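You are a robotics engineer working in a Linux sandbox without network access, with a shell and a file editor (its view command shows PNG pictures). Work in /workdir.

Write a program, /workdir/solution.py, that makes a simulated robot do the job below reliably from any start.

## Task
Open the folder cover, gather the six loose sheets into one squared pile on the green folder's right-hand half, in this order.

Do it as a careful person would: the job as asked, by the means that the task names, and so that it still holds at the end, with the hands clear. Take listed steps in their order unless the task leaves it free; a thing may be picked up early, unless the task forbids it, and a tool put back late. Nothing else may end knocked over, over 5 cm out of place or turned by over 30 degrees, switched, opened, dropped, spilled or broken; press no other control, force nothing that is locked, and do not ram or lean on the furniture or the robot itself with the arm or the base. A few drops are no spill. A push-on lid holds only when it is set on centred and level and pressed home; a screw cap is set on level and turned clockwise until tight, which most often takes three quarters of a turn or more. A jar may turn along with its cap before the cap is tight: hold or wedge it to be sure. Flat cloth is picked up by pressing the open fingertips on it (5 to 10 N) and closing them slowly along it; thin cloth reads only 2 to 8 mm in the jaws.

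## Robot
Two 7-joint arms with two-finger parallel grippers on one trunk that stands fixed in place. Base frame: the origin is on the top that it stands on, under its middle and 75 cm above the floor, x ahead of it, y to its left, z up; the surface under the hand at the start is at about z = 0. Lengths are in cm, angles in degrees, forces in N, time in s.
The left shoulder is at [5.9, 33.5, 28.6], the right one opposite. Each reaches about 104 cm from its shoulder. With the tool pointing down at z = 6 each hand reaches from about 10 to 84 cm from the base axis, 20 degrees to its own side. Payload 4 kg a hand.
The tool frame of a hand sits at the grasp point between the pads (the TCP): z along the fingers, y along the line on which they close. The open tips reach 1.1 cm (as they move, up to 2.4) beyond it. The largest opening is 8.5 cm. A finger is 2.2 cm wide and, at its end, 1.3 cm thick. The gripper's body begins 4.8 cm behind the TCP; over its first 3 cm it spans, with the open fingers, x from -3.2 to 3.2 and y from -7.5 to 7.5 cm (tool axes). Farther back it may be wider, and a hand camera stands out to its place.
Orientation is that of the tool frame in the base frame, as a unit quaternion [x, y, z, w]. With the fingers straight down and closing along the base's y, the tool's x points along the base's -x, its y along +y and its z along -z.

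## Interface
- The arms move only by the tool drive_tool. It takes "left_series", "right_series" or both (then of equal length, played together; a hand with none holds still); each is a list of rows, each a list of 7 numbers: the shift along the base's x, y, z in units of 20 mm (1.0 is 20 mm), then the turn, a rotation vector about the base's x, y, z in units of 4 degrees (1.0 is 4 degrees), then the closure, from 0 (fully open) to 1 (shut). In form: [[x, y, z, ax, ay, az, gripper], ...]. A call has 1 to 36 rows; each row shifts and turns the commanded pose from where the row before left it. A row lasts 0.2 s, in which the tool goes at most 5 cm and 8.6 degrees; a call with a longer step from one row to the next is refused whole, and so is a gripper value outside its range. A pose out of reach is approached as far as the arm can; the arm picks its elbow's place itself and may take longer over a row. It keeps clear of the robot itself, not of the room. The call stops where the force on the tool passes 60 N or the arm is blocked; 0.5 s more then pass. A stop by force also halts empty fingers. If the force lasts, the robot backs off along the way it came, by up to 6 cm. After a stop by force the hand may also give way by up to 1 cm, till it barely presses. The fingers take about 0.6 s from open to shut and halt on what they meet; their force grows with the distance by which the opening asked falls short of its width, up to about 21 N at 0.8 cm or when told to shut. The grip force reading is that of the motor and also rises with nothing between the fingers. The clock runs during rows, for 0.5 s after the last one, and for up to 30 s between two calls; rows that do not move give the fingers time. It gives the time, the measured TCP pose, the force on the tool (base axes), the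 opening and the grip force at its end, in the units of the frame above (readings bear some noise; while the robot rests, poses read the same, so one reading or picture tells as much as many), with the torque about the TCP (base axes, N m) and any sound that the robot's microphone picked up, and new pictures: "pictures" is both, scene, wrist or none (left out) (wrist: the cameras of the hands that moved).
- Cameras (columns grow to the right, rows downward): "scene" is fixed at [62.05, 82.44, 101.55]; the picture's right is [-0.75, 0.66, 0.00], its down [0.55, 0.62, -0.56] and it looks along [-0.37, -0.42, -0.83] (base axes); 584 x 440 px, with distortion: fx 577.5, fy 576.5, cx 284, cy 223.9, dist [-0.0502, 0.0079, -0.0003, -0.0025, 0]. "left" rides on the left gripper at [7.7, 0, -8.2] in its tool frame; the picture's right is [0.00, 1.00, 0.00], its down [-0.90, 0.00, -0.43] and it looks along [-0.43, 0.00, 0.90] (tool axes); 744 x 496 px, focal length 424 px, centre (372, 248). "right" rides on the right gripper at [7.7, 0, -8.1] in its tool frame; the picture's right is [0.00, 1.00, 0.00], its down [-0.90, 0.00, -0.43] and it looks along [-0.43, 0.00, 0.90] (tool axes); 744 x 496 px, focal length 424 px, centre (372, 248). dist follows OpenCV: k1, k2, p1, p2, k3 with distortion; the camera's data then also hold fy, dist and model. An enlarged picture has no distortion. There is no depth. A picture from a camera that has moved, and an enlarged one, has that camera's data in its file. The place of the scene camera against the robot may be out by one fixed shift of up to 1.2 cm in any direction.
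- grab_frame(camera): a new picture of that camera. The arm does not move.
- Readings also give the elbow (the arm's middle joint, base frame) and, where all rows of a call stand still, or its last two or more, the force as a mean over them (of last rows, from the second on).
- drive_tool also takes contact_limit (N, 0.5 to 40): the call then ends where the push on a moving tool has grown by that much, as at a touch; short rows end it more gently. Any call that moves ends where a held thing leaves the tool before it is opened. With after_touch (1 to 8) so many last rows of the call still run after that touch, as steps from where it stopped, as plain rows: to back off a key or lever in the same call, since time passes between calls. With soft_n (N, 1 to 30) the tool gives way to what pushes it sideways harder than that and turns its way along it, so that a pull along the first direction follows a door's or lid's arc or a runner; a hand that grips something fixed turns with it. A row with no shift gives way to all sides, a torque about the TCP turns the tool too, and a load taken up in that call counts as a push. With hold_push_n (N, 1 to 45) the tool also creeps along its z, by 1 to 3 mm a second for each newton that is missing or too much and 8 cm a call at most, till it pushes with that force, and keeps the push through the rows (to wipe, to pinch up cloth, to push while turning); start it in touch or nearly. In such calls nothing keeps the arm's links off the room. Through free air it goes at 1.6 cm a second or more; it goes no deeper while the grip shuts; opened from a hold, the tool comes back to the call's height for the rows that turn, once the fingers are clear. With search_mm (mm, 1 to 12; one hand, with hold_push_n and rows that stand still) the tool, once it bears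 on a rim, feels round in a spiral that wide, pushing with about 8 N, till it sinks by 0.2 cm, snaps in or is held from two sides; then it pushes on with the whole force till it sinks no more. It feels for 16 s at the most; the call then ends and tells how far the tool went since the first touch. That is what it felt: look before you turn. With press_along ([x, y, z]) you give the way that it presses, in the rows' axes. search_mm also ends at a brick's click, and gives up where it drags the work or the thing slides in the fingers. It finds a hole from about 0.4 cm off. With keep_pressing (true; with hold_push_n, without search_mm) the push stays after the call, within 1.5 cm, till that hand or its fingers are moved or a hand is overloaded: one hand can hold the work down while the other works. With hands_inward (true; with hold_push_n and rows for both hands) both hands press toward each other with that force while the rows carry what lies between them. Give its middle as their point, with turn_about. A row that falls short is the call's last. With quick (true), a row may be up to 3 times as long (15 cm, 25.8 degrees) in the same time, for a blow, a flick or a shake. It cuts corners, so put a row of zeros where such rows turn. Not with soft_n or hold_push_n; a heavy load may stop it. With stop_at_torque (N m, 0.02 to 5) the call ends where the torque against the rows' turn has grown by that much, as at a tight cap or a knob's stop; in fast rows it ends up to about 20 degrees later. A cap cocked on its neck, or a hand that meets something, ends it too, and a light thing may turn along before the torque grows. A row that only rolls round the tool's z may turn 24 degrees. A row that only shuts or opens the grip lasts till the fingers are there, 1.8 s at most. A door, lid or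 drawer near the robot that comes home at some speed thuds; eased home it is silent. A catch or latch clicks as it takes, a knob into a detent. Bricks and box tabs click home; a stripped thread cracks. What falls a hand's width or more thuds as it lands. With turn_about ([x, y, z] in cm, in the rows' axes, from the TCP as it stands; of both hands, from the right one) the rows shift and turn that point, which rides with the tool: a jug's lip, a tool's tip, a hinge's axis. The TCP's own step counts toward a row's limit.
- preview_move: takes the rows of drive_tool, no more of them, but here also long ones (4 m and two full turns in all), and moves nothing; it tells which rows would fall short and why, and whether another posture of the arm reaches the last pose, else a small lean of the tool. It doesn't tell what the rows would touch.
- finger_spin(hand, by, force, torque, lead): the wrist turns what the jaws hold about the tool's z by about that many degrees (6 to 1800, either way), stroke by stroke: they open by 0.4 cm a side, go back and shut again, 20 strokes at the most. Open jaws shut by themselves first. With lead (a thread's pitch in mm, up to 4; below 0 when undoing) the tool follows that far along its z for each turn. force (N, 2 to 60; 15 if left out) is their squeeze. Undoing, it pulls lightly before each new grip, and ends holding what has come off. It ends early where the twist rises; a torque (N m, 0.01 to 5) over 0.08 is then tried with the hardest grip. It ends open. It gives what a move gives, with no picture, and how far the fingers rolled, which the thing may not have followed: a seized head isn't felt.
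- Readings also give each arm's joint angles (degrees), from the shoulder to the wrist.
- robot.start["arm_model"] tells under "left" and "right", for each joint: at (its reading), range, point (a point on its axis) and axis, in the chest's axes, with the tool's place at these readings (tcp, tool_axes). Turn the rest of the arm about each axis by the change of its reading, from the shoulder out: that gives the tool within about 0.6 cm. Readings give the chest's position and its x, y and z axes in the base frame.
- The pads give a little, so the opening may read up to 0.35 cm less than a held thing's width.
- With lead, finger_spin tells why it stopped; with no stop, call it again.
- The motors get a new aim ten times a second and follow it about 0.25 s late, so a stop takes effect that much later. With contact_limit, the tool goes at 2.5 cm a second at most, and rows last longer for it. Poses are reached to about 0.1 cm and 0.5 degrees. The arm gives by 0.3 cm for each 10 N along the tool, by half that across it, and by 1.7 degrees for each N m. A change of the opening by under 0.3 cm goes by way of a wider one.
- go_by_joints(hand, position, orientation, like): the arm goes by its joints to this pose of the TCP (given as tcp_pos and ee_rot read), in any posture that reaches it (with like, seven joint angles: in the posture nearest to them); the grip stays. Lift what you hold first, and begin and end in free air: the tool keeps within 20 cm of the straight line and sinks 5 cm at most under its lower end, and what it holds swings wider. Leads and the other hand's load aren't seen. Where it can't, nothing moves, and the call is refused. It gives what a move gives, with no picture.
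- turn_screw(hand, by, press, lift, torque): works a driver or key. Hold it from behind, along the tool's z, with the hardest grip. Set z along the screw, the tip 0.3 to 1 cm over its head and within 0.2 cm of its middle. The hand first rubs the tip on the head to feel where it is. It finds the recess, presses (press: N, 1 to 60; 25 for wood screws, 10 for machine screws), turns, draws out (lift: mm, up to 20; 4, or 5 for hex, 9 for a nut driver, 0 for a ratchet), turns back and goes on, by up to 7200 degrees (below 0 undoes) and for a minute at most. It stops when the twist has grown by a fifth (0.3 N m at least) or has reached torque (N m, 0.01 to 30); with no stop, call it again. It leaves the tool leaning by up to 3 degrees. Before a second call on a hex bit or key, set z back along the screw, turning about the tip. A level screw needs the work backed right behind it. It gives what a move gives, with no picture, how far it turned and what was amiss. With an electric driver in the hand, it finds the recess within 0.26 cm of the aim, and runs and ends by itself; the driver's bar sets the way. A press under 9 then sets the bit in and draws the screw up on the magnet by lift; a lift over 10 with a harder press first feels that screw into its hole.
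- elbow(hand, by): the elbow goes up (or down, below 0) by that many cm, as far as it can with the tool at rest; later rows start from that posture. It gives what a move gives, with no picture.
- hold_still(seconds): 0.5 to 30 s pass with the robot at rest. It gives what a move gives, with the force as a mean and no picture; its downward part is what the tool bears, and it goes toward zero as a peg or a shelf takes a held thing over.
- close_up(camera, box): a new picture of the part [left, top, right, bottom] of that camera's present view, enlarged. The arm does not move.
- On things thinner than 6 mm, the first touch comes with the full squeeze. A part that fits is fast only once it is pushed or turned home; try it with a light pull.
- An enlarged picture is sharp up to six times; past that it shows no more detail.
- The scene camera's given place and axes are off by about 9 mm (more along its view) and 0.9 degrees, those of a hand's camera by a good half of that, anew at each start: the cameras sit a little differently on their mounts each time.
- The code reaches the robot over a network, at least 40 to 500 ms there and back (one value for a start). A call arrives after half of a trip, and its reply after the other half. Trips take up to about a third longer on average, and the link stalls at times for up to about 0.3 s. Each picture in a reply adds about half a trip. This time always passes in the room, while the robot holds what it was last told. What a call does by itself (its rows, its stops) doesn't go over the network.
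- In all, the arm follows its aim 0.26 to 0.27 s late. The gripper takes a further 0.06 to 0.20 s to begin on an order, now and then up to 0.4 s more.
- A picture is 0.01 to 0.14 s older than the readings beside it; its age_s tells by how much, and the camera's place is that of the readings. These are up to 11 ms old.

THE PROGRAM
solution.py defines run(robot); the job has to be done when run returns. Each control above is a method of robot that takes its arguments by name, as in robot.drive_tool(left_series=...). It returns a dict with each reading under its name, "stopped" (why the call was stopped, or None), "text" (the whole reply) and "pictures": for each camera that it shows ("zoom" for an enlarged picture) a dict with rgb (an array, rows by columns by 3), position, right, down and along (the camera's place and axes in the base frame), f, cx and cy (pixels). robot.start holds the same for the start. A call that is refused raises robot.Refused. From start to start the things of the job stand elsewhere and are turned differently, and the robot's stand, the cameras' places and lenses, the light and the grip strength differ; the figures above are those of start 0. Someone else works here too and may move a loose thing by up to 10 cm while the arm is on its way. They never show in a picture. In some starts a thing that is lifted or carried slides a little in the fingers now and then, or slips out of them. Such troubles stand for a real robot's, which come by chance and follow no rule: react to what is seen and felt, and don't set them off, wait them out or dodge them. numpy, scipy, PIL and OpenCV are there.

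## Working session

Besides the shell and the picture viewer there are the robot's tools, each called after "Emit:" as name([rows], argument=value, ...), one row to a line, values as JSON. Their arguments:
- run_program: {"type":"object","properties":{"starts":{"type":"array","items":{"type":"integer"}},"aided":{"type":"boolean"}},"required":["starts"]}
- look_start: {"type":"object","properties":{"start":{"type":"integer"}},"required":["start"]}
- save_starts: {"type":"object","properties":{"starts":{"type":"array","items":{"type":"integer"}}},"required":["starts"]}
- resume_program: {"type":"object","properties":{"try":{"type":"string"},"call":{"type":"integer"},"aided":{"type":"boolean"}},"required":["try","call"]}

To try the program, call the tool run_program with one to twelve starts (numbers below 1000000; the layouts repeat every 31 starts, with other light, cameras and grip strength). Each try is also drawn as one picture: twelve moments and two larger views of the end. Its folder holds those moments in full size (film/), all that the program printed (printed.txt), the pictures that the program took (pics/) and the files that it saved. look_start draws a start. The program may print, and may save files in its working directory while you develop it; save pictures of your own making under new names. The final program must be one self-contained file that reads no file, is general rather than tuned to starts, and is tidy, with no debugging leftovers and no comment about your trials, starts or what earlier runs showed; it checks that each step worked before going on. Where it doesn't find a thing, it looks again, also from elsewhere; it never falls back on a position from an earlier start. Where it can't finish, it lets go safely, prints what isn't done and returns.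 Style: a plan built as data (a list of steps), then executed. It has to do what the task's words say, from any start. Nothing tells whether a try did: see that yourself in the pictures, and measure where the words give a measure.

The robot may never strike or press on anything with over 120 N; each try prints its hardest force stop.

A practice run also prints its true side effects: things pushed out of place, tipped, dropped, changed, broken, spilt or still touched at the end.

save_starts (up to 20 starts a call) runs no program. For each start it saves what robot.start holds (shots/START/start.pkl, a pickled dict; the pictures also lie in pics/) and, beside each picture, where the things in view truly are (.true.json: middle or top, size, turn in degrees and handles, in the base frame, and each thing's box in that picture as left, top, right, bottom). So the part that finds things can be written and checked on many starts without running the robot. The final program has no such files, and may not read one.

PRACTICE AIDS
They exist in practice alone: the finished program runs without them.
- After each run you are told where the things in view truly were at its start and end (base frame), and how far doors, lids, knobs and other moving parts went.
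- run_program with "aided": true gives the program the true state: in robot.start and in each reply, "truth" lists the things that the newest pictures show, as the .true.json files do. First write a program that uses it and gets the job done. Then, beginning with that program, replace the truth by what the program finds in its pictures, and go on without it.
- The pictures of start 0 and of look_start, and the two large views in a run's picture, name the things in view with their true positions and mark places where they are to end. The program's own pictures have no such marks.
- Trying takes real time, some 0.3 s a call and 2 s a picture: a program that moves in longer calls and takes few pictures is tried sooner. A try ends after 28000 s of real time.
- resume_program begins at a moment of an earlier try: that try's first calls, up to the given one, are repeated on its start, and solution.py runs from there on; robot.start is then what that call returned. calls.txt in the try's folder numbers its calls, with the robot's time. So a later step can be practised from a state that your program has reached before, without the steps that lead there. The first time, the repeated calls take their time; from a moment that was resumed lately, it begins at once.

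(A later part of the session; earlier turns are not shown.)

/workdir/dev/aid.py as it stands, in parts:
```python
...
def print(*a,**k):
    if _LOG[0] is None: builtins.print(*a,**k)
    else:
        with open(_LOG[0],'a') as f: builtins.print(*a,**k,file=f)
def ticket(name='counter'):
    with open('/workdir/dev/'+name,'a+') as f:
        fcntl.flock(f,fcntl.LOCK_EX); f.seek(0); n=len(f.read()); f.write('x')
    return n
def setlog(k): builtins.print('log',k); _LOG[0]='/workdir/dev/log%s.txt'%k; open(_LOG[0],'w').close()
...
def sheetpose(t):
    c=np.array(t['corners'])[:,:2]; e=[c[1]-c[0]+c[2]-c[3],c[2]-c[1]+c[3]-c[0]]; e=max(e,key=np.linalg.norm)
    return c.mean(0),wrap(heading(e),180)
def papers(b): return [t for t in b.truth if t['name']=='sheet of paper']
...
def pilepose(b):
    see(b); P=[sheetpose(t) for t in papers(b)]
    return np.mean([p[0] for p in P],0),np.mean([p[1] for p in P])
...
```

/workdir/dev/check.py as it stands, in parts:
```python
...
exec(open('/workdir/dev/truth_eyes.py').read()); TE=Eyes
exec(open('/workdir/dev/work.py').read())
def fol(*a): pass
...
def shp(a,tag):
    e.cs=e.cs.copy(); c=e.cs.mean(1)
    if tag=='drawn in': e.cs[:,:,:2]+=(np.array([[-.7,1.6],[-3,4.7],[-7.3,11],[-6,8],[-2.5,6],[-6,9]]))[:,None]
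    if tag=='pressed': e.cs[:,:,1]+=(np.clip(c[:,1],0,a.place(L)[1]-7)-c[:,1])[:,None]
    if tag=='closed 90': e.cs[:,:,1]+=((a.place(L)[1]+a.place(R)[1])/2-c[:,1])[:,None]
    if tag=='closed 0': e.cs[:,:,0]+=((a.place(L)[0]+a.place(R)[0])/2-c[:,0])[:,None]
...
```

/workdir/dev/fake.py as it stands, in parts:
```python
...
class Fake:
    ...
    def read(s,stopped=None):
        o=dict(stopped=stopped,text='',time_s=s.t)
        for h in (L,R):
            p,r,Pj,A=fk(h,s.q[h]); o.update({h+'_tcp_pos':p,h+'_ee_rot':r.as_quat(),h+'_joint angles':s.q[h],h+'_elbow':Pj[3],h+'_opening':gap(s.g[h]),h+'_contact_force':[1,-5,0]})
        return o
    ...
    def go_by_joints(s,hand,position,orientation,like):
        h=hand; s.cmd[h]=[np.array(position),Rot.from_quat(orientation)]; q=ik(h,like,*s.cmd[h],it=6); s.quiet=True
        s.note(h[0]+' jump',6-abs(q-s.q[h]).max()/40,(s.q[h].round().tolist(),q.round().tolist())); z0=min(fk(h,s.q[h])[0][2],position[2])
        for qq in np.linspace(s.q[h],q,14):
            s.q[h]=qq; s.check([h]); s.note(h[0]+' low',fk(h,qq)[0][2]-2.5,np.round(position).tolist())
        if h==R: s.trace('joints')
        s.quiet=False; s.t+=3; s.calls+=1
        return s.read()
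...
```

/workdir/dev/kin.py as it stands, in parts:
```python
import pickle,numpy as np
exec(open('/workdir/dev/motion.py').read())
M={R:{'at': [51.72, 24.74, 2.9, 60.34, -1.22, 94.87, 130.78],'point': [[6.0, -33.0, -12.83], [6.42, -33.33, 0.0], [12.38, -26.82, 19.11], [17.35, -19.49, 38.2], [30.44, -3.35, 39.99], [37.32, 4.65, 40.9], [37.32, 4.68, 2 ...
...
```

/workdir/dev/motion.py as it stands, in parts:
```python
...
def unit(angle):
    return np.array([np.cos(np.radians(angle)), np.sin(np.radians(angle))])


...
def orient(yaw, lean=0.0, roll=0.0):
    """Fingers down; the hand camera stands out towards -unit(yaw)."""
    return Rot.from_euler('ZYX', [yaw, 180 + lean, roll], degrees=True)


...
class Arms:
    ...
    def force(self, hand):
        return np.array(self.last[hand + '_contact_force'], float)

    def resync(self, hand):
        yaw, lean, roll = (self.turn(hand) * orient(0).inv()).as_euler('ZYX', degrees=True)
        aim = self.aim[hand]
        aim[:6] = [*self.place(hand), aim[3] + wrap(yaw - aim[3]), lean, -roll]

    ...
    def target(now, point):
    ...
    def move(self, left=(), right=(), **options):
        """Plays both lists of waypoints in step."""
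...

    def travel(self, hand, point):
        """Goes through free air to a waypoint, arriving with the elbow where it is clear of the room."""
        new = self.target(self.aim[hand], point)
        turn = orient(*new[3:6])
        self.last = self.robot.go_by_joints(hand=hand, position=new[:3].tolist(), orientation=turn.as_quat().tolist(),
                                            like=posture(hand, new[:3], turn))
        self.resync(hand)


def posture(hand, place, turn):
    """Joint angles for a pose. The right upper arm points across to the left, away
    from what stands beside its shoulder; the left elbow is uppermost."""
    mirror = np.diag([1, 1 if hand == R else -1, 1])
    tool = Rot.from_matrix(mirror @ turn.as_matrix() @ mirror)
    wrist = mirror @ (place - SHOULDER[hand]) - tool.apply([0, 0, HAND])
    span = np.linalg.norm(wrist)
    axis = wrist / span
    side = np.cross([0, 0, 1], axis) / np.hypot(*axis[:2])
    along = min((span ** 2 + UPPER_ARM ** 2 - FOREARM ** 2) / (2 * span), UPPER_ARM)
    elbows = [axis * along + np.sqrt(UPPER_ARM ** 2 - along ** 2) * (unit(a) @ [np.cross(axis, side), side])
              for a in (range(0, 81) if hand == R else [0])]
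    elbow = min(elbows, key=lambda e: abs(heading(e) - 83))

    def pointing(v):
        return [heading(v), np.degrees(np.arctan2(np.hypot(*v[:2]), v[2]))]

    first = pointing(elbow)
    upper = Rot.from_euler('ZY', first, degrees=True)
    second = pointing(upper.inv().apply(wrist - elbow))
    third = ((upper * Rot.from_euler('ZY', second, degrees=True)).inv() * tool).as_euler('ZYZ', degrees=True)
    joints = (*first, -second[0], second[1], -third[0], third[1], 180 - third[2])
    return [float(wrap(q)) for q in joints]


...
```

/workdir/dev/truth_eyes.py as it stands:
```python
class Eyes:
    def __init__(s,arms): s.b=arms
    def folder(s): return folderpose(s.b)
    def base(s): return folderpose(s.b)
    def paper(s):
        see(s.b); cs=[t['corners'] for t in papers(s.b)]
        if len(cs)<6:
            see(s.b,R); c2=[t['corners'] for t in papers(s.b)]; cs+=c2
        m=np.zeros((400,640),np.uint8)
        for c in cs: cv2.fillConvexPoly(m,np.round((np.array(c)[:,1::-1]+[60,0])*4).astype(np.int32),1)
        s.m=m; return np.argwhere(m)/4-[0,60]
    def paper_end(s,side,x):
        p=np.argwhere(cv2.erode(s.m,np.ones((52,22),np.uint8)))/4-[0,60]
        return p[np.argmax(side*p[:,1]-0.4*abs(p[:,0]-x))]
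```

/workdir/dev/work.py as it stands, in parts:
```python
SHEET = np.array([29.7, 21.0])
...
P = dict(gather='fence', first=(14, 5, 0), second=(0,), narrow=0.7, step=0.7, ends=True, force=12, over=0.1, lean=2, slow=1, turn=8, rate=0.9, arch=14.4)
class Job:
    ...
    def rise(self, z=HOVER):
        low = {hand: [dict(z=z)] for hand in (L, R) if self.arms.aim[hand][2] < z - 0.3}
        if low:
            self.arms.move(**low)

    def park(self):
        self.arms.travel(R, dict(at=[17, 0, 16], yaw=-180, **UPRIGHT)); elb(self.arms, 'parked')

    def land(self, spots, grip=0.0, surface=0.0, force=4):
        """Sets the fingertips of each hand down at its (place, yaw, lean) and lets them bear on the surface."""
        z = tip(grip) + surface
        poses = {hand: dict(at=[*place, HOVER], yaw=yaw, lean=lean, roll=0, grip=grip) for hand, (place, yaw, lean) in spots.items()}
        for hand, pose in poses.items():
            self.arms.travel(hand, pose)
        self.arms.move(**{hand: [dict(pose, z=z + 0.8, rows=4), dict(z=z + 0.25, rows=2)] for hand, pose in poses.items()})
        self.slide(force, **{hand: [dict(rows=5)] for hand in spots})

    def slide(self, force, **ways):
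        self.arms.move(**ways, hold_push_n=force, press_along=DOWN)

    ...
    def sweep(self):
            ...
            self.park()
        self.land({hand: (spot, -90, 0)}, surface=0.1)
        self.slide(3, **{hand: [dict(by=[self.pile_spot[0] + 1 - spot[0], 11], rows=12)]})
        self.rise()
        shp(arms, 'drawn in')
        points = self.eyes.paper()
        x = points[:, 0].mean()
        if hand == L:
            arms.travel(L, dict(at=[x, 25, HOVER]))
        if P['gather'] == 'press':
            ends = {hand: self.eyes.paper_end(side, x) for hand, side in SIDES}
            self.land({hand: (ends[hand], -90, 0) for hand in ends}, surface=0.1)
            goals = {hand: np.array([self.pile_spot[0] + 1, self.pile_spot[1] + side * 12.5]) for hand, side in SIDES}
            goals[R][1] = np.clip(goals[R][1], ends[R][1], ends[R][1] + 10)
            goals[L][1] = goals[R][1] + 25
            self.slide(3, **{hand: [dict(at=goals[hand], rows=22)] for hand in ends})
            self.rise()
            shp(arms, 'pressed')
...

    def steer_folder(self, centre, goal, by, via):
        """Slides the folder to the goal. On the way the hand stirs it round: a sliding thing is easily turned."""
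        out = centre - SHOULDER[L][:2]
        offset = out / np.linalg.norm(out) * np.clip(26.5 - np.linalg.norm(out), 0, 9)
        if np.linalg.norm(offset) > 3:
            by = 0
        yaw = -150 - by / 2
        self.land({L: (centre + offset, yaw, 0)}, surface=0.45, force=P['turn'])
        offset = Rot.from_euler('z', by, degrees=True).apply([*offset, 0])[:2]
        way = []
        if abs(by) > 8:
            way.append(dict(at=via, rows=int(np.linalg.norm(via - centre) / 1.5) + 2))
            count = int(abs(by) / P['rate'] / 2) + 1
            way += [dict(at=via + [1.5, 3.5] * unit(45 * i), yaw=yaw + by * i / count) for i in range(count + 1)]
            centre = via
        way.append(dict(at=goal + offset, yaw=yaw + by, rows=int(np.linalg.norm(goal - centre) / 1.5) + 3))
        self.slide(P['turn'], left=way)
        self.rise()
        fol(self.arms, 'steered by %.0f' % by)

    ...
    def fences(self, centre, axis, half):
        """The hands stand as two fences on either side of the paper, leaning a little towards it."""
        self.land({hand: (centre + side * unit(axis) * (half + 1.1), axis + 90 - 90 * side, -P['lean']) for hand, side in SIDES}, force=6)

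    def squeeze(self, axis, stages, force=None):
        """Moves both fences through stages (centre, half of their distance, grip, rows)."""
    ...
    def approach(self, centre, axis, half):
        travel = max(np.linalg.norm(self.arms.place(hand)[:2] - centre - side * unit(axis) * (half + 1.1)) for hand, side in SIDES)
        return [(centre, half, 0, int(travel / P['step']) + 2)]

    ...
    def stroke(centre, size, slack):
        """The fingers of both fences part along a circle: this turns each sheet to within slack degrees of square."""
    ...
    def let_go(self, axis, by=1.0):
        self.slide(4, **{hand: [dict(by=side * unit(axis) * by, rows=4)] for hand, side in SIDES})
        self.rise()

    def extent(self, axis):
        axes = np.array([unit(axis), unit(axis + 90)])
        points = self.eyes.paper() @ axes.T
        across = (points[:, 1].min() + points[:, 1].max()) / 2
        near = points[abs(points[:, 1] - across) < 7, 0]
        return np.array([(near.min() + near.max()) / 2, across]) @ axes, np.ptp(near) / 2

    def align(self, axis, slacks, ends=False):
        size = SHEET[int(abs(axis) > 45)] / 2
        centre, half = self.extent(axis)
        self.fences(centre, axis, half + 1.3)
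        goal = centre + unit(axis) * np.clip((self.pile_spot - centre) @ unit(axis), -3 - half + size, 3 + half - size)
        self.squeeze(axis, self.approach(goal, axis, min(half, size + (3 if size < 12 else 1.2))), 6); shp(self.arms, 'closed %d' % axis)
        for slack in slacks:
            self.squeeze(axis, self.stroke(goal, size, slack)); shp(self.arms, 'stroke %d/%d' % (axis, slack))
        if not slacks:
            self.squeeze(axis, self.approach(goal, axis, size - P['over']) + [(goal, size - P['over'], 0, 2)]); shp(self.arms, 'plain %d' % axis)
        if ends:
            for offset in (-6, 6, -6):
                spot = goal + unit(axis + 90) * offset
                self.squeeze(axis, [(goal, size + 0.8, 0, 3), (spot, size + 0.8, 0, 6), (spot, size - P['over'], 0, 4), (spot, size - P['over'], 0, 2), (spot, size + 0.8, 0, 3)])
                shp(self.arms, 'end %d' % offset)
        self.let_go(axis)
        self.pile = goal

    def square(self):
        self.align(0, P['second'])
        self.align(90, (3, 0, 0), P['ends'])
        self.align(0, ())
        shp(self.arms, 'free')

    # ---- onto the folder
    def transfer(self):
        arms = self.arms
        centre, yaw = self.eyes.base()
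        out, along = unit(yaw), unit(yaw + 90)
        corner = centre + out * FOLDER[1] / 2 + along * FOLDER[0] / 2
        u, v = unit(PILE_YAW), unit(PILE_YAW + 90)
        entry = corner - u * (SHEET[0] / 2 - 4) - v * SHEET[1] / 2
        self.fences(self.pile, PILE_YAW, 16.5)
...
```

```bash
cd /workdir; rm -f dev/counter dev/log*.txt; cat > solution.py <<'EOF'
for _f in ('motion','aid','truth_eyes','work'): exec(open('/workdir/dev/%s.py'%_f).read())
def zs(b,tag):
    see(b); print(tag,'t%.0f'%b.last['time_s'],' '.join('(%.2f %.2f a%.1f z%.1f-%.1f)'%(*sheetpose(t)[0],sheetpose(t)[1],np.array(t['corners'])[:,2].min(),t['top_z']) for t in papers(b)), 'F',b.force(L),b.force(R))
def run(robot):
    setlog(0)
    j=Job(robot); a=j.arms; zs(a,'start')
    for axis,lean,overs in ((90,2,(0.3,0.6)),(90,-12,(0.3,0.7)),(0,2,(0.45,0.9))):
        P['lean']=lean
        c,al=pilepose(a); size=SHEET[int(axis>45)]/2
        j.fences(c,axis+al,size+1.5)
        for over in overs:
            c,al=pilepose(a)
            j.squeeze(axis+al,j.approach(c,axis+al,size-over)+[(c,size-over,0,2)]); zs(a,'arched %d %d %.1f'%(axis,lean,over))
            for dz in (0.5,1.0):
                a.move([dict(by=[0,0,dz],rows=4)],[dict(by=[0,0,dz],rows=4)]); zs(a,'  up')
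            a.move([dict(by=[0,0,-1.3],rows=6)],[dict(by=[0,0,-1.3],rows=6)]); zs(a,'  down')
            j.slide(4,left=[dict(by=unit(axis+al)*1.2,rows=4)],right=[dict(by=-unit(axis+al)*1.2,rows=4)]); zs(a,'  loose')
        j.rise()
EOF
```

```text
(no output)
```

Emit:
resume_program(try="022_start0", call=74, aided=true)

```text
start 0: the program crashed; ended at 194 s after 4 calls; force stops 0; side effects: none; picture: runs/023_start0/film.png
truly, at the start (base frame, cm): folder cover middle [22.9, 60.3, 0.4], turned to -0.3 degrees (shut 0.0, open 180.0); sheet of paper middle [42.8, 31.5, 0.0]; sheet of paper middle [46.6, 16.7, 0.0]; sheet of paper middle [47.9, -4.7, 0.0]; sheet of paper middle [48.2, 5.4, 0.1]; sheet of paper middle [38.0, 23.5, 0.1]; sheet of paper middle [37.9, 2.8, 0.1]; green folder middle [22.3, 60.6, 0.3], turned 154.0 degrees; right monitor screen middle [42.0, -24.8, 25.2], turned to 1.6 degrees (shut 0.0, open 12.0); right monitor dimmer key middle [24.7, -21.9, 11.8], slid to -0.0 (shut 0.0, open 0.2); right monitor brighter key middle [22.5, -21.8, 11.7], slid to -0.0 (shut 0.0, open 0.2); right monitor power key middle [19.9, -21.7, 11.6], slid to -0.0 (shut 0.0, open 0.2); left monitor screen middle [63.6, 65.4, 25.3], turned to 0.0 degrees (shut 0.0, open 12.0)
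truly, at the end (base frame, cm): folder cover middle [22.9, 60.3, 0.4], turned to -0.3 degrees (shut 0.0, open 180.0); sheet of paper middle [40.9, 10.5, 0.1]; sheet of paper middle [41.2, 10.4, 0.2]; sheet of paper middle [41.2, 10.6, 0.2]; sheet of paper middle [41.1, 10.5, 0.3]; sheet of paper middle [40.8, 9.6, 0.4]; sheet of paper middle [36.7, 14.3, 1.2]; green folder middle [22.3, 60.6, 0.3], turned 154.0 degrees; keypad dot key middle [70.1, 9.4, 4.1], slid to -0.0 (shut 0.0, open 0.3); keypad zero key middle [70.1, 12.2, 4.1], slid to -0.0 (shut 0.0, open 0.3); keypad enter key middle [71.0, 7.5, 3.9], slid to -0.0 (shut 0.0, open 0.3); right key middle [70.1, 15.5, 4.1], slid to -0.0 (shut 0.0, open 0.3); keypad three key middle [71.9, 9.4, 3.6], slid to -0.0 (shut 0.0, open 0.3); keypad two key middle [71.9, 11.2, 3.6], slid to -0.0 (shut 0.0, open 0.3); keypad one key middle [71.9, 13.1, 3.6], slid to -0.0 (shut 0.0, open 0.3); down key middle [70.1, 17.4, 4.1], slid to -0.0 (shut 0.0, open 0.3)
truly, parts that move: folder cover turns from 0 (shut) to 180 (open) degrees: -0.3 at the start, -0.3 to -0.3 on the way, -0.3 at the end; right monitor screen turns from 0 (shut) to 12 (open) degrees: 1.6 at the start, 1.6 to 1.6 on the way, 1.6 at the end; right monitor dimmer key slides from 0 (shut) to 2 (open) mm: -0 at the start, -0 to -0 on the way, -0 at the end; right monitor brighter key slides from 0 (shut) to 2 (open) mm: -0 at the start, -0 to -0 on the way, -0 at the end; right monitor power key slides from 0 (shut) to 2 (open) mm: -0 at the start, -0 to -0 on the way, -0 at the end; left monitor screen turns from 0 (shut) to 12 (open) degrees: 0 at the start, 0 to 0 on the way, 0 at the end; right mouse right button slides from 0 (shut) to 1 (open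) mm: -0 at the start, -0 to -0 on the way, -0 at the end; right mouse wheel turns from 0 (shut) to 360 (open) degrees: 0 at the start, 0 to 0 on the way, 0 at the end
log 0
Traceback (most recent call last):
  File "solution.py", line 10, in run
    j.fences(c,axis+al,size+1.5)
    ~~~~~~~~^^^^^^^^^^^^^^^^^^^^
  File "<string>", line 150, in fences
  File "<string>", line 31, in land
  File "<string>", line 131, in travel
Refused: it found no way there; nothing moved
```

```bash
cd /workdir; cat dev/log0.txt
```

```text
start t193 (40.88 10.50 a0.4 z0.0-0.5) (41.15 10.45 a-1.0 z0.0-0.6) (41.18 10.65 a-0.2 z0.1-0.7) (41.12 10.50 a-0.4 z0.1-0.7) (40.77 9.55 a-0.2 z0.1-1.1) (36.70 14.45 a-21.6 z0.0-2.9) F [-0.4  1.  -0.2] [0.3 0.  0. ]
```

```bash
cd /workdir; rm -f dev/counter dev/log*.txt; cp dev/work.py dev/work_v2.py; cp dev/motion.py dev/motion_v2.py
python - <<'EOF'
import re
s=open('dev/motion.py').read()
old=s[s.index("    def travel(self, hand, point):"):s.index("def posture(")]
new='''    def travel(self, **points):
        """Goes through free air to a waypoint for each hand, arriving with the elbow where it is clear
        of the room. A hand that finds its way barred lets the other go first."""
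        waiting = list(points)
        for _ in range(2 * len(points) - 1):
            hand = waiting.pop(0)
            new = self.target(self.aim[hand], points[hand])
            turn = orient(*new[3:6])
            try:
                self.last = self.robot.go_by_joints(hand=hand, position=new[:3].tolist(), orientation=turn.as_quat().tolist(),
                                                    like=posture(hand, new[:3], turn))
                self.resync(hand)
            except self.robot.Refused as e:
                print('REFUSED', hand, new, e)
                waiting.append(hand)
            if not waiting:
                return
        self.move(**{hand: [points[hand]] for hand in waiting})


'''
s=s.replace(old,new); open('dev/motion.py','w').write(s)
s=open('dev/work.py').read()
s=s.replace("arms.travel(R, ","arms.travel(right=").replace("arms.travel(L, ","arms.travel(left=")
s=s.replace("""        for hand, pose in poses.items():
            self.arms.travel(hand, pose)
""","""        self.arms.travel(**poses)
""")
old=s[s.index("        if P['gather'] == 'press':"):s.index("    def steer_folder")]
s=s.replace(old,"        self.align(90, 2.5)\n\n")
old=s[s.index("    def align("):s.index("    # ---- onto the folder")]
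new='''    def align(self, axis, play, slacks=()):
        size = SHEET[int(abs(axis) > 45)] / 2
        centre, half = self.extent(axis)
        self.fences(centre, axis, half + 1.3)
        goal = centre + unit(axis) * np.clip((self.pile_spot - centre) @ unit(axis), -3 - half + size, 3 + half - size)
        half = min(half, size + play) if play > 0 else size + play
        self.squeeze(axis, self.approach(goal, axis, half) + [(goal, half, 0, 2)], P['af']); shp(self.arms, 'closed %d/%.1f' % (axis, play))
        for slack in slacks:
            self.squeeze(axis, self.stroke(goal, size, slack)); shp(self.arms, 'stroke %d/%d' % (axis, slack))
        self.let_go(axis)
        self.pile = goal

    def square(self):
        self.align(0, 1.8)
        self.align(90, 2.5, P['first'])
        self.align(0, -P['xover'])
        self.align(90, 1.0, P['second'])
        shp(self.arms, 'free')

'''
s=s.replace(old,new)
s=re.sub(r"\nP = dict\(.*\n","\nP = dict(first=(12, 5, 1), second=(0,), narrow=0.7, step=0.7, force=12, af=12, over=0.1, xover=0.3, lean=2, slow=1, turn=8, rate=0.9, arch=14.4)\n",s)
open('dev/work.py','w').write(s)
EOF
cat > solution.py <<'EOF'
for _f in ('motion','aid','truth_eyes','work'): exec(open('/workdir/dev/%s.py'%_f).read())
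def zs(b,tag):
    see(b); print(tag,'t%.0f'%b.last['time_s'],' '.join('(%.2f %.2f a%.1f z%.1f-%.1f)'%(*sheetpose(t)[0],sheetpose(t)[1],np.array(t['corners'])[:,2].min(),t['top_z']) for t in papers(b)), 'F',b.force(L),b.force(R))
VAR=[(dict(),(90,2,(0.3,0.7))),(dict(lean=4),(0,2,(0.45,1.0))),(dict(lean=4,force=16,af=16),(90,-12,(0.3,0.8))),(dict(force=16,af=16),(0,-12,(0.5,1.0))),(dict(lean=3,af=8),(90,-25,(0.4,1.0))),(dict(lean=3),(90,0,(0.2,1.2)))]
def run(robot):
    k=ticket(); setlog(k); p,(axis,lean,overs)=VAR[k%len(VAR)]; P.update(p); print(VAR[k%len(VAR)])
    j=Job(robot); a=j.arms; shp(a,'start')
    j.sweep(); j.square()
    P['lean']=lean
    c,al=pilepose(a); size=SHEET[int(axis>45)]/2
    j.fences(c,axis+al,size+1.5)
    for over in overs:
        c,al=pilepose(a)
        j.squeeze(axis+al,j.approach(c,axis+al,size-over)+[(c,size-over,0,2)]); zs(a,'arched %d %d %.1f'%(axis,lean,over))
        for dz in (0.5,1.0):
            a.move([dict(by=[0,0,dz],rows=4)],[dict(by=[0,0,dz],rows=4)]); zs(a,'  up')
        a.move([dict(by=[0,0,-1.0],rows=6)],[dict(by=[0,0,-1.0],rows=6)]); zs(a,'  down')
        a.move([dict(by=unit(axis+al)*2,rows=4)],[dict(by=-unit(axis+al)*2,rows=4)]); zs(a,'  loose')
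        j.slide(6,left=[dict(rows=6)],right=[dict(rows=6)])
    j.rise()
EOF
cat dev/check.py | head -40; cat dev/fake.py | head -70
```

```text
exec(open('/workdir/dev/fake.py').read()); sys.path.insert(0,'/workdir/dev'); from tab import truth
exec(open('/workdir/dev/truth_eyes.py').read()); TE=Eyes
exec(open('/workdir/dev/work.py').read())
def fol(*a): pass
rel=elb=fol
def shp(a,tag):
    e.cs=e.cs.copy(); c=e.cs.mean(1)
    if tag=='drawn in': e.cs[:,:,:2]+=(np.array([[-.7,1.6],[-3,4.7],[-7.3,11],[-6,8],[-2.5,6],[-6,9]]))[:,None]
    if tag=='pressed': e.cs[:,:,1]+=(np.clip(c[:,1],0,a.place(L)[1]-7)-c[:,1])[:,None]
    if tag=='closed 90': e.cs[:,:,1]+=((a.place(L)[1]+a.place(R)[1])/2-c[:,1])[:,None]
    if tag=='closed 0': e.cs[:,:,0]+=((a.place(L)[0]+a.place(R)[0])/2-c[:,0])[:,None]
B=[t['corners'] for t in truth(0) if t['name']=='sheet of paper']
class Eyes(TE):
    def folder(s): return s.f
    base=folder
    def paper(s):
        m=np.zeros((400,640),np.uint8)
        for c in s.cs: cv2.fillConvexPoly(m,np.round((np.array(c)[:,1::-1]+[60,0])*4).astype(np.int32),1)
        s.m=m; return np.argwhere(m)/4-[0,60]
def offset(s): return (0,0) if s in (0,25) else (5,-20) if s in (15,26) else (-5,-20) if s==28 else (0,-20) if s in (6,9,10,13,16,19,27) else (5,5)
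import os; P.update(eval(os.environ.get('P','{}')))
for s in map(int,sys.argv[1:]):
    off=offset(s); f=Fake(off,pickle.load(open('/workdir/shots/%d/start.pkl'%s,'rb'))); j=Job(f); e=j.eyes; print('start',s,off)
    g=[t for t in truth(s) if t['name']=='green folder'][0]; e.f=(np.array(g['centre'][:2]),g['yaw']); e.cs=np.array(B)+[*off,0]
    d0=j.steer_folder
    def steer(c,goal,by,via):
        d0(c,goal,by,via); e.f=(goal,e.f[1]+(by if np.linalg.norm(c-SHOULDER[L][:2])>23.5 else 0))
    j.steer_folder=steer
    for name in os.environ.get('ST','sweep,place_folder,open_cover,square,transfer').split(','):
        f.tag=name; getattr(j,name)(); print('   %s t %.0f'%(name,f.t),end=';')
        if 0: e.cs=[np.array([[-19,-15,0],[21,-11,0],[19,15,0],[-21,11,0]])+[*j.pile_spot,0]]
    print(); f.report()
import sys
exec(open('/workdir/dev/kin.py').read().split("if __name__")[0])
LIM=np.array([[-175,175],[-126,126],[-175,175],[2,145],[-175,175],[-117,117],[-175,175]])
def boxd(p,c,yaw,half,z0,z1):
    d=p[:,:2]-c; q=np.c_[abs(d@unit(yaw))-half[0],abs(d@unit(yaw+90))-half[1],np.maximum(z0-p[:,2],p[:,2]-z1)]
BOX={'rmon':((42,-24.7),-3.4,(26.8,1.3),9.3,42),'rstand':((43.2,-26.9),-3,(11.8,8.9),0,1.3),'lmon':((63.7,65.4),93.3,(25.2,1.3),9.3,42),'lstand':((67.3,66),93,(11.8,8.9),0,1.3),'tower':((74.6,-10),88,(16.6,4.6),0,34),'keyb':((73,28),90,(22,7),0,4.5),'mouse':((66.8,49),57,(6,3.2),0,3.6)}
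def spheres(h,q):
    p,r,Pj,A=fk(h,q); S=SHOULDER[h]; E=Pj[3]; W=Pj[5]
    pts=[np.linspace(S,E,12),np.linspace(E,W,9),np.linspace(W,p+r.apply([0,0,-12]),6),p+r.apply([[0,y,-6.5] for y in (-4.5,0,4.5)]),p+r.apply([[7.7,0,-8.2]]),p+r.apply([[0,4.7,0],[0,-4.7,0]])]
    rad=[4.6,4.4,4.6,3.2,3.0,1.1]; names=['upper','fore','wrist','body','cam','tip']
    return np.vstack(pts),np.concatenate([[a]*len(x) for a,x in zip(rad,pts)]),sum([[a]*len(x) for a,x in zip(names,pts)],[])
class Fake:
    def __init__(s,off,start):
        s.off=np.array(off); s.q={}; s.cmd={}; s.g={L:0,R:0}; s.t=0; s.worst={}; s.tag='start'; s.calls=0; s.sw=[]
        for h in (L,R):
            q=np.array(start[h+'_joint angles'],float); s.q[h]=ik(h,q,np.array(start[h+'_tcp_pos']),Rot.from_quat(start[h+'_ee_rot']),it=6); s.cmd[h]=[np.array(start[h+'_tcp_pos']),Rot.from_quat(start[h+'_ee_rot'])]
        s.start=s.read()
    def read(s,stopped=None):
        o=dict(stopped=stopped,text='',time_s=s.t)
        for h in (L,R):
            p,r,Pj,A=fk(h,s.q[h]); o.update({h+'_tcp_pos':p,h+'_ee_rot':r.as_quat(),h+'_joint angles':s.q[h],h+'_elbow':Pj[3],h+'_opening':gap(s.g[h]),h+'_contact_force':[1,-5,0]})
        return o
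    def note(s,k,v,info=''):
        k=(s.tag,k)
        if v<s.worst.get(k,(99,))[0]: s.worst[k]=(round(float(v),1),info)
    def check(s,hands):
        SP={h:spheres(h,s.q[h]) for h in (L,R)}
        for h in hands:
            p,r,n=SP[h]; info=np.round(s.cmd[h][0]).tolist()
            for name,(c,yaw,half,z0,z1) in BOX.items():
                d=boxd(p,np.array(c)+s.off,yaw,half,z0,z1)-r; i=d.argmin(); s.note(h[0]+' '+name,d[i],(n[i],info))
            d=np.linalg.norm(p[:,:2],axis=1)-1.8-r; i=d.argmin(); s.note(h[0]+' pole',d[i],(n[i],info))
            for hh in (L,R):
                d=(np.linalg.norm(np.c_[p[:,:2]-SHOULDER[hh][:2],np.maximum(p[:,2]-30,0)],axis=1)-5-r)[21:]; i=d.argmin(); s.note(h[0]+' column',d[i],(n[21+i],info))
            m=np.minimum(s.q[h]-LIM[:,0],LIM[:,1]-s.q[h]); m[3]=min(145-s.q[h][3],s.q[h][3]-20); s.note(h[0]+' joint',m.min()-2,(m.argmin()+1,round(s.q[h][m.argmin()]),info))
            if not getattr(s,'quiet',0): s.note(h[0]+' ikerr',5-10*np.linalg.norm(fk(h,s.q[h])[0]-s.cmd[h][0]),info)
        d=np.linalg.norm(SP[L][0][:,None]-SP[R][0],axis=2)-SP[L][1][:,None]-SP[R][1]; i,j=np.unravel_index(d.argmin(),d.shape); s.note('arms',d[i,j],(SP[L][2][i],SP[R][2][j],np.round(s.cmd[L][0]).tolist(),np.round(s.cmd[R][0]).tolist()))
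    def drive_tool(s,left_series=None,right_series=None,**k):
        ser={h:x for h,x in ((L,left_series),(R,right_series)) if x}; n=len(list(ser.values())[0]); assert n<=36
        for i in range(n):
            for h,rows in ser.items():
                r=np.array(rows[i]); assert np.linalg.norm(r[:3])<=2.5 and np.linalg.norm(r[3:6])<=2.15,r
                for _ in range(2):
                    s.cmd[h]=[s.cmd[h][0]+r[:3],Rot.from_rotvec(r[3:6]*2,degrees=True)*s.cmd[h][1]]; s.q[h]=ik(h,s.q[h],*s.cmd[h],it=2)
                s.g[h]=r[6]
            s.check(ser)
        s.t+=0.2*n+0.7; s.calls+=1
        if R in ser: s.trace('drive')
        return s.read()
    def elbow(s,hand,by):
        h=hand; z1=fk(h,s.q[h])[2][3][2]+by
        for _ in range(200):
            p0,r0,Pj,A=fk(h,s.q[h]); J=np.vstack([np.cross(A,p0-Pj).T/100,A.T]); n=np.linalg.svd(J)[2][-1]
            dz=fk(h,s.q[h]+n*0.5)[2][3][2]-Pj[3][2]; 
            if (z1-Pj[3][2])*by<=0: break
            s.q[h]=ik(h,s.q[h]+n*1.5*np.sign(dz*by),*s.cmd[h],it=1); s.check([h])
        s.trace('elbow'); s.t+=2; s.calls+=1
        return s.read()
    def go_by_joints(s,hand,position,orientation,like):
        h=hand; s.cmd[h]=[np.array(position),Rot.from_quat(orientation)]; q=ik(h,like,*s.cmd[h],it=6); s.quiet=True
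        s.note(h[0]+' jump',6-abs(q-s.q[h]).max()/40,(s.q[h].round().tolist(),q.round().tolist())); z0=min(fk(h,s.q[h])[0][2],position[2])
        for qq in np.linspace(s.q[h],q,14):
            s.q[h]=qq; s.check([h]); s.note(h[0]+' low',fk(h,qq)[0][2]-2.5,np.round(position).tolist())
        if h==R: s.trace('joints')
        s.quiet=False; s.t+=3; s.calls+=1
        return s.read()
    def trace(s,w):
        import os
        if s.tag in os.environ.get('TR',''):
```

Emit:
run_program(starts=[0,25,1,2,3,4], aided=true)

```text
start 0: the program ran to its end; ended at 212 s after 97 calls; force stops 0; side effects: none; picture: runs/024_start0/film.png
truly, at the start (base frame, cm): folder cover middle [22.9, 60.3, 0.4], turned to -0.3 degrees (shut 0.0, open 180.0); sheet of paper middle [42.8, 31.5, 0.0]; sheet of paper middle [46.6, 16.7, 0.0]; sheet of paper middle [47.9, -4.7, 0.0]; sheet of paper middle [48.2, 5.4, 0.1]; sheet of paper middle [38.0, 23.5, 0.1]; sheet of paper middle [37.9, 2.8, 0.1]; green folder middle [22.3, 60.6, 0.3], turned 154.0 degrees; right monitor screen middle [42.0, -24.8, 25.2], turned to 1.6 degrees (shut 0.0, open 12.0); right monitor dimmer key middle [24.7, -21.9, 11.8], slid to -0.0 (shut 0.0, open 0.2); right monitor brighter key middle [22.5, -21.8, 11.7], slid to -0.0 (shut 0.0, open 0.2); right monitor power key middle [19.9, -21.7, 11.6], slid to -0.0 (shut 0.0, open 0.2); left monitor screen middle [63.6, 65.4, 25.3], turned to 0.0 degrees (shut 0.0, open 12.0)
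truly, at the end (base frame, cm): folder cover middle [22.9, 60.3, 0.4], turned to -0.3 degrees (shut 0.0, open 180.0); sheet of paper middle [34.8, 6.6, 0.0]; sheet of paper middle [35.8, 2.9, 0.1]; sheet of paper middle [35.5, 4.4, 0.1]; sheet of paper middle [35.9, 4.4, 0.1]; sheet of paper middle [35.7, 4.4, 0.2]; sheet of paper middle [35.3, 4.4, 0.2]; green folder middle [22.3, 60.6, 0.3], turned 154.0 degrees; paper clip middle [46.1, -20.3, 1.2], turned 170.0 degrees; right mouse cord middle [37.2, -24.6, 1.3]; mouse cord plug middle [42.7, -27.7, 1.5], turned -10.0 degrees; right monitor screen middle [42.4, -23.6, 23.6], turned to 2.4 degrees (shut 0.0, open 12.0); right monitor middle [43.3, -25.8, 17.3], turned 170.0 degrees; right mouse right button middle [49.6, -25.9, 3.3], slid to -0.0 (shut 0.0, open 0.1); right mouse left button middle [49.1, -28.9, 3.3], slid to -0.0 (shut 0.0, open 0.1); right computer mouse middle [51.9, -27.8, 2.7], turned 171.0 degrees
truly, parts that move: folder cover turns from 0 (shut) to 180 (open) degrees: -0.3 at the start, -0.3 to -0.3 on the way, -0.3 at the end; right monitor screen turns from 0 (shut) to 12 (open) degrees: 1.6 at the start, 1.6 to 1.6 on the way, 1.6 at the end; right monitor dimmer key slides from 0 (shut) to 2 (open) mm: -0 at the start, -0 to -0 on the way, -0 at the end; right monitor brighter key slides from 0 (shut) to 2 (open) mm: -0 at the start, -0 to -0 on the way, -0 at the end; right monitor power key slides from 0 (shut) to 2 (open) mm: -0 at the start, -0 to -0 on the way, -0 at the end; left monitor screen turns from 0 (shut) to 12 (open) degrees: 0 at the start, 0 to 0 on the way, 0 at the end; right mouse right button slides from 0 (shut) to 1 (open) mm: -0 at the start, -0 to -0 on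 the way, -0 at the end; right mouse wheel turns from 0 (shut) to 360 (open) degrees: 0 at the start, 0 to 0 on the way, 0 at the end
log 0

start 25: the program ran to its end; ended at 230 s after 97 calls; force stops 0; side effects: none; picture: runs/024_start25/film.png
truly, at the start (base frame, cm): folder cover middle [22.5, 59.9, 0.4], turned to -0.3 degrees (shut 0.0, open 180.0); sheet of paper middle [42.8, 31.5, 0.0]; sheet of paper middle [46.6, 16.7, 0.0]; sheet of paper middle [47.9, -4.7, 0.0]; sheet of paper middle [48.2, 5.4, 0.1]; sheet of paper middle [38.0, 23.5, 0.1]; sheet of paper middle [37.9, 2.8, 0.1]; green folder middle [22.5, 59.3, 0.3], turned -91.0 degrees; right monitor screen middle [42.0, -24.8, 25.2], turned to 1.6 degrees (shut 0.0, open 12.0); right monitor tilt joint middle [41.8, -27.7, 26.2], turned to 0.0 degrees (shut -5.0, open 22.0); right monitor height slide middle [43.0, -29.6, 26.2], slid to 4.67 (shut 0.0, open 10.0)
truly, at the end (base frame, cm): folder cover middle [20.8, 30.3, 0.4], turned to -0.3 degrees (shut 0.0, open 180.0); sheet of paper middle [35.4, 6.8, 0.0]; sheet of paper middle [32.5, 6.7, 0.1]; sheet of paper middle [31.8, 6.6, 0.1]; sheet of paper middle [32.2, 6.7, 0.1]; sheet of paper middle [31.6, 6.7, 0.2]; sheet of paper middle [31.8, 6.7, 0.2]; green folder middle [20.8, 29.7, 0.3], turned -91.0 degrees; right mouse cord middle [38.1, -24.8, 1.3]; right monitor screen middle [43.3, -24.1, 21.1], turned to 0.5 degrees (shut 0.0, open 12.0); mouse cord plug middle [43.2, -28.3, 1.5], turned -15.0 degrees; right monitor middle [44.0, -26.6, 17.3], turned 164.0 degrees; right monitor tilt joint middle [42.5, -27.0, 21.7], turned to 6.9 degrees (shut -5.0, open 22.0); right monitor height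 slide middle [43.3, -29.2, 22.1], slid to 0.57 (shut 0.0, open 10.0); left monitor power key middle [62.6, 42.7, 12.5], slid to -0.0 (shut 0.0, open 0.2); left key middle [70.1, 19.3, 4.1], slid to -0.0 (shut 0.0, open 0.3)
truly, parts that move: folder cover turns from 0 (shut) to 180 (open) degrees: -0.3 at the start, -0.3 to -0.3 on the way, -0.3 at the end; right monitor screen turns from 0 (shut) to 12 (open) degrees: 1.6 at the start, 1.6 to 1.6 on the way, 1.6 at the end; right monitor tilt joint turns from -5 (shut) to 22 (open) degrees: 0 at the start, 0 to 0 on the way, 0 at the end; right monitor height slide slides from 0 (shut) to 100 (open) mm: 46.7 at the start, 5.7 to 46.7 on the way, 5.7 at the end; right mouse right button slides from 0 (shut) to 1 (open) mm: -0 at the start, -0 to -0 on the way, -0 at the end; keypad dot key slides from 0 (shut) to 3 (open) mm: -0 at the start, -0 to -0 on the way, -0 at the end; left monitor power key slides from 0 (shut) to 2 (open) mm: -0 at the start, -0 to -0 on the way, -0 at the end; left monitor brighter key slides from 0 (shut) to 2 (open) mm: -0 at the start, -0 to -0 on the way, -0 at the end
log 4

start 1: the program ran to its end; ended at 237 s after 100 calls; force stops 0; side effects: none; picture: runs/024_start1/film.png
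truly, at the start (base frame, cm): folder cover middle [23.6, 63.9, 0.4], turned to -0.3 degrees (shut 0.0, open 180.0); sheet of paper middle [47.8, 36.5, 0.0]; sheet of paper middle [51.6, 21.7, 0.0]; sheet of paper middle [52.9, 0.3, 0.0]; sheet of paper middle [53.2, 10.4, 0.1]; sheet of paper middle [43.0, 28.5, 0.1]; sheet of paper middle [42.9, 7.8, 0.1]; green folder middle [23.1, 63.7, 0.3], turned -163.0 degrees; right monitor screen middle [47.0, -19.8, 25.2], turned to 1.6 degrees (shut 0.0, open 12.0); right monitor tilt joint middle [46.8, -22.7, 26.2], turned to 0.0 degrees (shut -5.0, open 22.0); right monitor dimmer key middle [29.7, -16.9, 11.8], slid to -0.0 (shut 0.0, open 0.2); right monitor brighter key middle [27.5, -16.8, 11.7], slid to -0.0 (shut 0.0, open 0.2); right monitor height slide middle [48.0, -24.6, 26.2], slid to 4.67 (shut 0.0, open 10.0); right monitor middle [48.2, -21.9, 17.3], turned 177.0 degrees; paper clip middle [50.3, -16.2, 1.2], turned 177.0 degrees; right mouse cord middle [42.0, -21.4, 1.3]
truly, at the end (base frame, cm): folder cover middle [26.2, 29.2, 0.4], turned to -0.3 degrees (shut 0.0, open 180.0); sheet of paper middle [37.2, -0.1, 0.0]; sheet of paper middle [37.3, -0.1, 0.1]; sheet of paper middle [35.4, -0.3, 0.1]; sheet of paper middle [35.8, -0.2, 0.1]; sheet of paper middle [35.5, -0.2, 0.2]; sheet of paper middle [35.4, 0.0, 0.2]; green folder middle [25.6, 29.2, 0.3], turned -175.0 degrees; paper clip middle [48.4, -17.0, 1.2], turned -175.0 degrees; right monitor screen middle [46.0, -20.6, 22.3], turned to 6.5 degrees (shut 0.0, open 12.0); right monitor middle [47.3, -22.8, 17.3], turned -176.0 degrees; right computer mouse middle [56.2, -22.5, 2.7], turned -174.0 degrees; keypad zero key middle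 [75.1, 17.2, 4.1], slid to -0.0 (shut 0.0, open 0.3); right ctrl key middle [75.1, 26.9, 4.1], slid to -0.0 (shut 0.0, open 0.3); menu key middle [75.1, 29.2, 4.1], slid to -0.0 (shut 0.0, open 0.3); sym key middle [75.1, 31.6, 4.1], slid to -0.0 (shut 0.0, open 0.3)
truly, parts that move: folder cover turns from 0 (shut) to 180 (open) degrees: -0.3 at the start, -0.3 to -0.3 on the way, -0.3 at the end; right monitor screen turns from 0 (shut) to 12 (open) degrees: 1.6 at the start, 1.6 to 1.6 on the way, 1.6 at the end; right monitor tilt joint turns from -5 (shut) to 22 (open) degrees: 0 at the start, 0 to 0 on the way, 0 at the end; right monitor dimmer key slides from 0 (shut) to 2 (open) mm: -0 at the start, -0 to -0 on the way, -0 at the end; right monitor brighter key slides from 0 (shut) to 2 (open) mm: -0 at the start, -0 to -0 on the way, -0 at the end; right monitor height slide slides from 0 (shut) to 100 (open) mm: 46.7 at the start, 46.7 to 46.7 on the way, 46.7 at the end; right mouse right button slides from 0 (shut) to 1 (open) mm: -0 at the start, -0 to -0 on the way, -0 at the end; right mouse wheel turns from 0 (shut) to 360 (open) degrees: 0 at the start, 0 to 0 on the way, 0 at the end
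log 2

start 2: the program ran to its end; ended at 219 s after 101 calls; force stops 0; side effects: none; picture: runs/024_start2/film.png
truly, at the start (base frame, cm): folder cover middle [28.9, 64.9, 0.4], turned to -0.3 degrees (shut 0.0, open 180.0); sheet of paper middle [47.8, 36.5, 0.0]; sheet of paper middle [51.6, 21.7, 0.0]; sheet of paper middle [52.9, 0.3, 0.0]; sheet of paper middle [53.2, 10.4, 0.1]; sheet of paper middle [43.0, 28.5, 0.1]; sheet of paper middle [42.9, 7.8, 0.1]; green folder middle [28.4, 65.2, 0.3], turned 147.0 degrees; right monitor screen middle [47.0, -19.8, 25.2], turned to 1.6 degrees (shut 0.0, open 12.0); right monitor dimmer key middle [29.7, -16.9, 11.8], slid to -0.0 (shut 0.0, open 0.2); right monitor brighter key middle [27.5, -16.8, 11.7], slid to -0.0 (shut 0.0, open 0.2); right monitor middle [48.2, -21.9, 17.3], turned 177.0 degrees; left monitor screen middle [68.5, 70.4, 25.3], turned to 0.0 degrees (shut 0.0, open 12.0); left monitor dimmer key middle [67.3, 52.5, 12.5], slid to -0.0 (shut 0.0, open 0.2); left monitor brighter key middle [67.4, 50.3, 12.5], slid to -0.0 (shut 0.0, open 0.2); left monitor power key middle [67.6, 47.7, 12.5], slid to -0.0 (shut 0.0, open 0.2)
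truly, at the end (base frame, cm): folder cover middle [28.9, 64.9, 0.4], turned to -0.3 degrees (shut 0.0, open 180.0); sheet of paper middle [37.3, 7.0, 0.0]; sheet of paper middle [37.2, 7.0, 0.1]; sheet of paper middle [36.6, 7.0, 0.1]; sheet of paper middle [37.2, 7.0, 0.1]; sheet of paper middle [36.5, 7.0, 0.2]; sheet of paper middle [36.6, 7.0, 0.2]; green folder middle [28.4, 65.2, 0.3], turned 147.0 degrees; keypad enter key middle [76.0, 12.5, 3.9], slid to -0.0 (shut 0.0, open 0.3); keypad two key middle [76.9, 16.3, 3.6], slid to -0.0 (shut 0.0, open 0.3); keypad one key middle [76.9, 18.2, 3.6], slid to -0.0 (shut 0.0, open 0.3); computer cord middle [77.3, 13.5, -2.7]; left key middle [75.1, 24.3, 4.1], slid to -0.0 (shut 0.0, open 0.3); up key middle [76.9, 22.4, 3.6], slid to -0.0 (shut 0.0, open 0.3); right ctrl key middle [75.1, 26.9, 4.1], slid to -0.0 (shut 0.0, open 0.3); computer tower middle [79.6, -5.0, 17.0], turned -92.0 degrees
truly, parts that move: folder cover turns from 0 (shut) to 180 (open) degrees: -0.3 at the start, -0.3 to -0.3 on the way, -0.3 at the end; right monitor screen turns from 0 (shut) to 12 (open) degrees: 1.6 at the start, 1.6 to 1.6 on the way, 1.6 at the end; right monitor dimmer key slides from 0 (shut) to 2 (open) mm: -0 at the start, -0 to -0 on the way, -0 at the end; right monitor brighter key slides from 0 (shut) to 2 (open) mm: -0 at the start, -0 to -0 on the way, -0 at the end; left monitor screen turns from 0 (shut) to 12 (open) degrees: 0 at the start, 0 to 0 on the way, 0 at the end; left monitor dimmer key slides from 0 (shut) to 2 (open) mm: -0 at the start, -0 to -0 on the way, -0 at the end; left monitor brighter key slides from 0 (shut) to 2 (open) mm: -0 at the start, -0 to -0 on the way, -0 at the end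; left monitor power key slides from 0 (shut) to 2 (open) mm: -0 at the start, -0 to -0 on the way, -0 at the end
log 3

start 3: the program ran to its end; ended at 252 s after 99 calls; force stops 0; side effects: none; picture: runs/024_start3/film.png
truly, at the start (base frame, cm): folder cover middle [29.8, 63.0, 0.4], turned to -0.3 degrees (shut 0.0, open 180.0); sheet of paper middle [47.8, 36.5, 0.0]; sheet of paper middle [51.6, 21.7, 0.0]; sheet of paper middle [52.9, 0.3, 0.0]; sheet of paper middle [53.2, 10.4, 0.1]; sheet of paper middle [43.0, 28.5, 0.1]; sheet of paper middle [42.9, 7.8, 0.1]; green folder middle [29.3, 63.3, 0.3], turned 155.0 degrees; right monitor screen middle [47.0, -19.8, 25.2], turned to 1.6 degrees (shut 0.0, open 12.0); right monitor dimmer key middle [29.7, -16.9, 11.8], slid to -0.0 (shut 0.0, open 0.2); right monitor brighter key middle [27.5, -16.8, 11.7], slid to -0.0 (shut 0.0, open 0.2); right monitor power key middle [24.9, -16.7, 11.6], slid to -0.0 (shut 0.0, open 0.2); right monitor middle [48.2, -21.9, 17.3], turned 177.0 degrees; paper clip middle [50.3, -16.2, 1.2], turned 177.0 degrees; right mouse cord middle [42.0, -21.4, 1.3]; right mouse right button middle [54.4, -21.3, 3.3], slid to -0.0 (shut 0.0, open 0.1)
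truly, at the end (base frame, cm): folder cover middle [30.1, 35.8, 0.4], turned to -0.3 degrees (shut 0.0, open 180.0); sheet of paper middle [34.2, -3.7, 0.5]; sheet of paper middle [30.5, -5.6, 0.9]; sheet of paper middle [28.3, 26.4, 0.4]; sheet of paper middle [23.2, 33.2, 0.5]; sheet of paper middle [21.8, 34.5, 0.5]; sheet of paper middle [21.4, 34.9, 0.6]; green folder middle [29.6, 36.1, 0.3], turned 151.0 degrees; right monitor brighter key middle [27.5, -16.8, 11.7], slid to -0.0 (shut 0.0, open 0.2); right mouse cord middle [42.0, -21.4, 1.3]; right monitor power key middle [24.9, -16.7, 11.6], slid to -0.0 (shut 0.0, open 0.2); right mouse right button middle [54.4, -21.3, 3.3], slid to -0.0 (shut 0.0, open 0.1); mouse cord plug middle [47.8, -23.9, 1.5], turned -4.0 degrees; right monitor screen middle [47.0, -19.8, 25.2], turned to 1.6 degrees (shut 0.0, open 12.0); right monitor middle [48.2, -21.9, 17.3], turned 177.0 degrees; right mouse left button middle [54.3, -24.4, 3.3], slid to -0.0 (shut 0.0, open 0.1)
truly, parts that move: folder cover turns from 0 (shut) to 180 (open) degrees: -0.3 at the start, -0.3 to -0.3 on the way, -0.3 at the end; right monitor screen turns from 0 (shut) to 12 (open) degrees: 1.6 at the start, 1.6 to 1.6 on the way, 1.6 at the end; right monitor dimmer key slides from 0 (shut) to 2 (open) mm: -0 at the start, -0 to -0 on the way, -0 at the end; right monitor brighter key slides from 0 (shut) to 2 (open) mm: -0 at the start, -0 to -0 on the way, -0 at the end; right monitor power key slides from 0 (shut) to 2 (open) mm: -0 at the start, -0 to -0 on the way, -0 at the end; right mouse right button slides from 0 (shut) to 1 (open) mm: -0 at the start, -0 to -0 on the way, -0 at the end; right mouse left button slides from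 0 (shut) to 1 (open) mm: -0 at the start, -0 to -0 on the way, -0 at the end; folder cover turns from 0 (shut) to 180 (open) degrees: -0.3 at the start, -0.3 to -0.3 on the way, -0.3 at the end
log 1

start 4: the program ran to its end; ended at 214 s after 99 calls; force stops 0; side effects: none; picture: runs/024_start4/film.png
truly, at the start (base frame, cm): folder cover middle [34.2, 66.5, 0.4], turned to -0.3 degrees (shut 0.0, open 180.0); sheet of paper middle [47.8, 36.5, 0.0]; sheet of paper middle [51.6, 21.7, 0.0]; sheet of paper middle [52.9, 0.3, 0.0]; sheet of paper middle [53.2, 10.4, 0.1]; sheet of paper middle [43.0, 28.5, 0.1]; sheet of paper middle [42.9, 7.8, 0.1]; green folder middle [34.8, 66.3, 0.3], turned -25.0 degrees; right monitor screen middle [47.0, -19.8, 25.2], turned to 1.6 degrees (shut 0.0, open 12.0); right monitor dimmer key middle [29.7, -16.9, 11.8], slid to -0.0 (shut 0.0, open 0.2); right monitor brighter key middle [27.5, -16.8, 11.7], slid to -0.0 (shut 0.0, open 0.2); right monitor power key middle [24.9, -16.7, 11.6], slid to -0.0 (shut 0.0, open 0.2); right monitor middle [48.2, -21.9, 17.3], turned 177.0 degrees; left monitor power key middle [67.6, 47.7, 12.5], slid to -0.0 (shut 0.0, open 0.2); left monitor brighter key middle [67.4, 50.3, 12.5], slid to -0.0 (shut 0.0, open 0.2); left monitor screen middle [68.6, 70.4, 25.3], turned to 0.0 degrees (shut 0.0, open 12.0)
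truly, at the end (base frame, cm): folder cover middle [32.2, 33.0, 0.6], turned to -0.3 degrees (shut 0.0, open 180.0); sheet of paper middle [38.7, 10.4, 0.3]; sheet of paper middle [36.3, 10.3, 0.5]; sheet of paper middle [33.0, 9.8, 0.9]; sheet of paper middle [34.5, 9.4, 1.1]; sheet of paper middle [33.8, 9.6, 1.7]; sheet of paper middle [36.4, 9.1, 2.2]; green folder middle [32.7, 32.6, 0.4], turned -34.0 degrees; right monitor power key middle [24.9, -16.7, 11.6], slid to -0.0 (shut 0.0, open 0.2); right mouse cord middle [42.0, -21.4, 1.3]; right monitor middle [48.2, -21.9, 17.3], turned 177.0 degrees; right monitor screen middle [47.0, -19.8, 25.2], turned to 1.6 degrees (shut 0.0, open 12.0); right key middle [75.1, 20.5, 4.1], slid to -0.0 (shut 0.0, open 0.3); down key middle [75.1, 22.4, 4.1], slid to -0.0 (shut 0.0, open 0.3); left key middle [75.1, 24.3, 4.1], slid to -0.0 (shut 0.0, open 0.3); keypad zero key middle [75.1, 17.2, 4.1], slid to -0.0 (shut 0.0, open 0.3)
truly, parts that move: folder cover turns from 0 (shut) to 180 (open) degrees: -0.3 at the start, -0.3 to -0.3 on the way, -0.3 at the end; right monitor screen turns from 0 (shut) to 12 (open) degrees: 1.6 at the start, 1.6 to 1.6 on the way, 1.6 at the end; right monitor dimmer key slides from 0 (shut) to 2 (open) mm: -0 at the start, -0 to -0 on the way, -0 at the end; right monitor brighter key slides from 0 (shut) to 2 (open) mm: -0 at the start, -0 to -0 on the way, -0 at the end; right monitor power key slides from 0 (shut) to 2 (open) mm: -0 at the start, -0 to -0 on the way, -0 at the end; left monitor power key slides from 0 (shut) to 2 (open) mm: -0 at the start, -0 to -0 on the way, -0 at the end; left monitor brighter key slides from 0 (shut) to 2 (open) mm: -0 at the start,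 -0 to -0 on the way, -0 at the end; left monitor screen turns from 0 (shut) to 12 (open) degrees: 0 at the start, 0 to 0 on the way, 0 at the end
log 5
```

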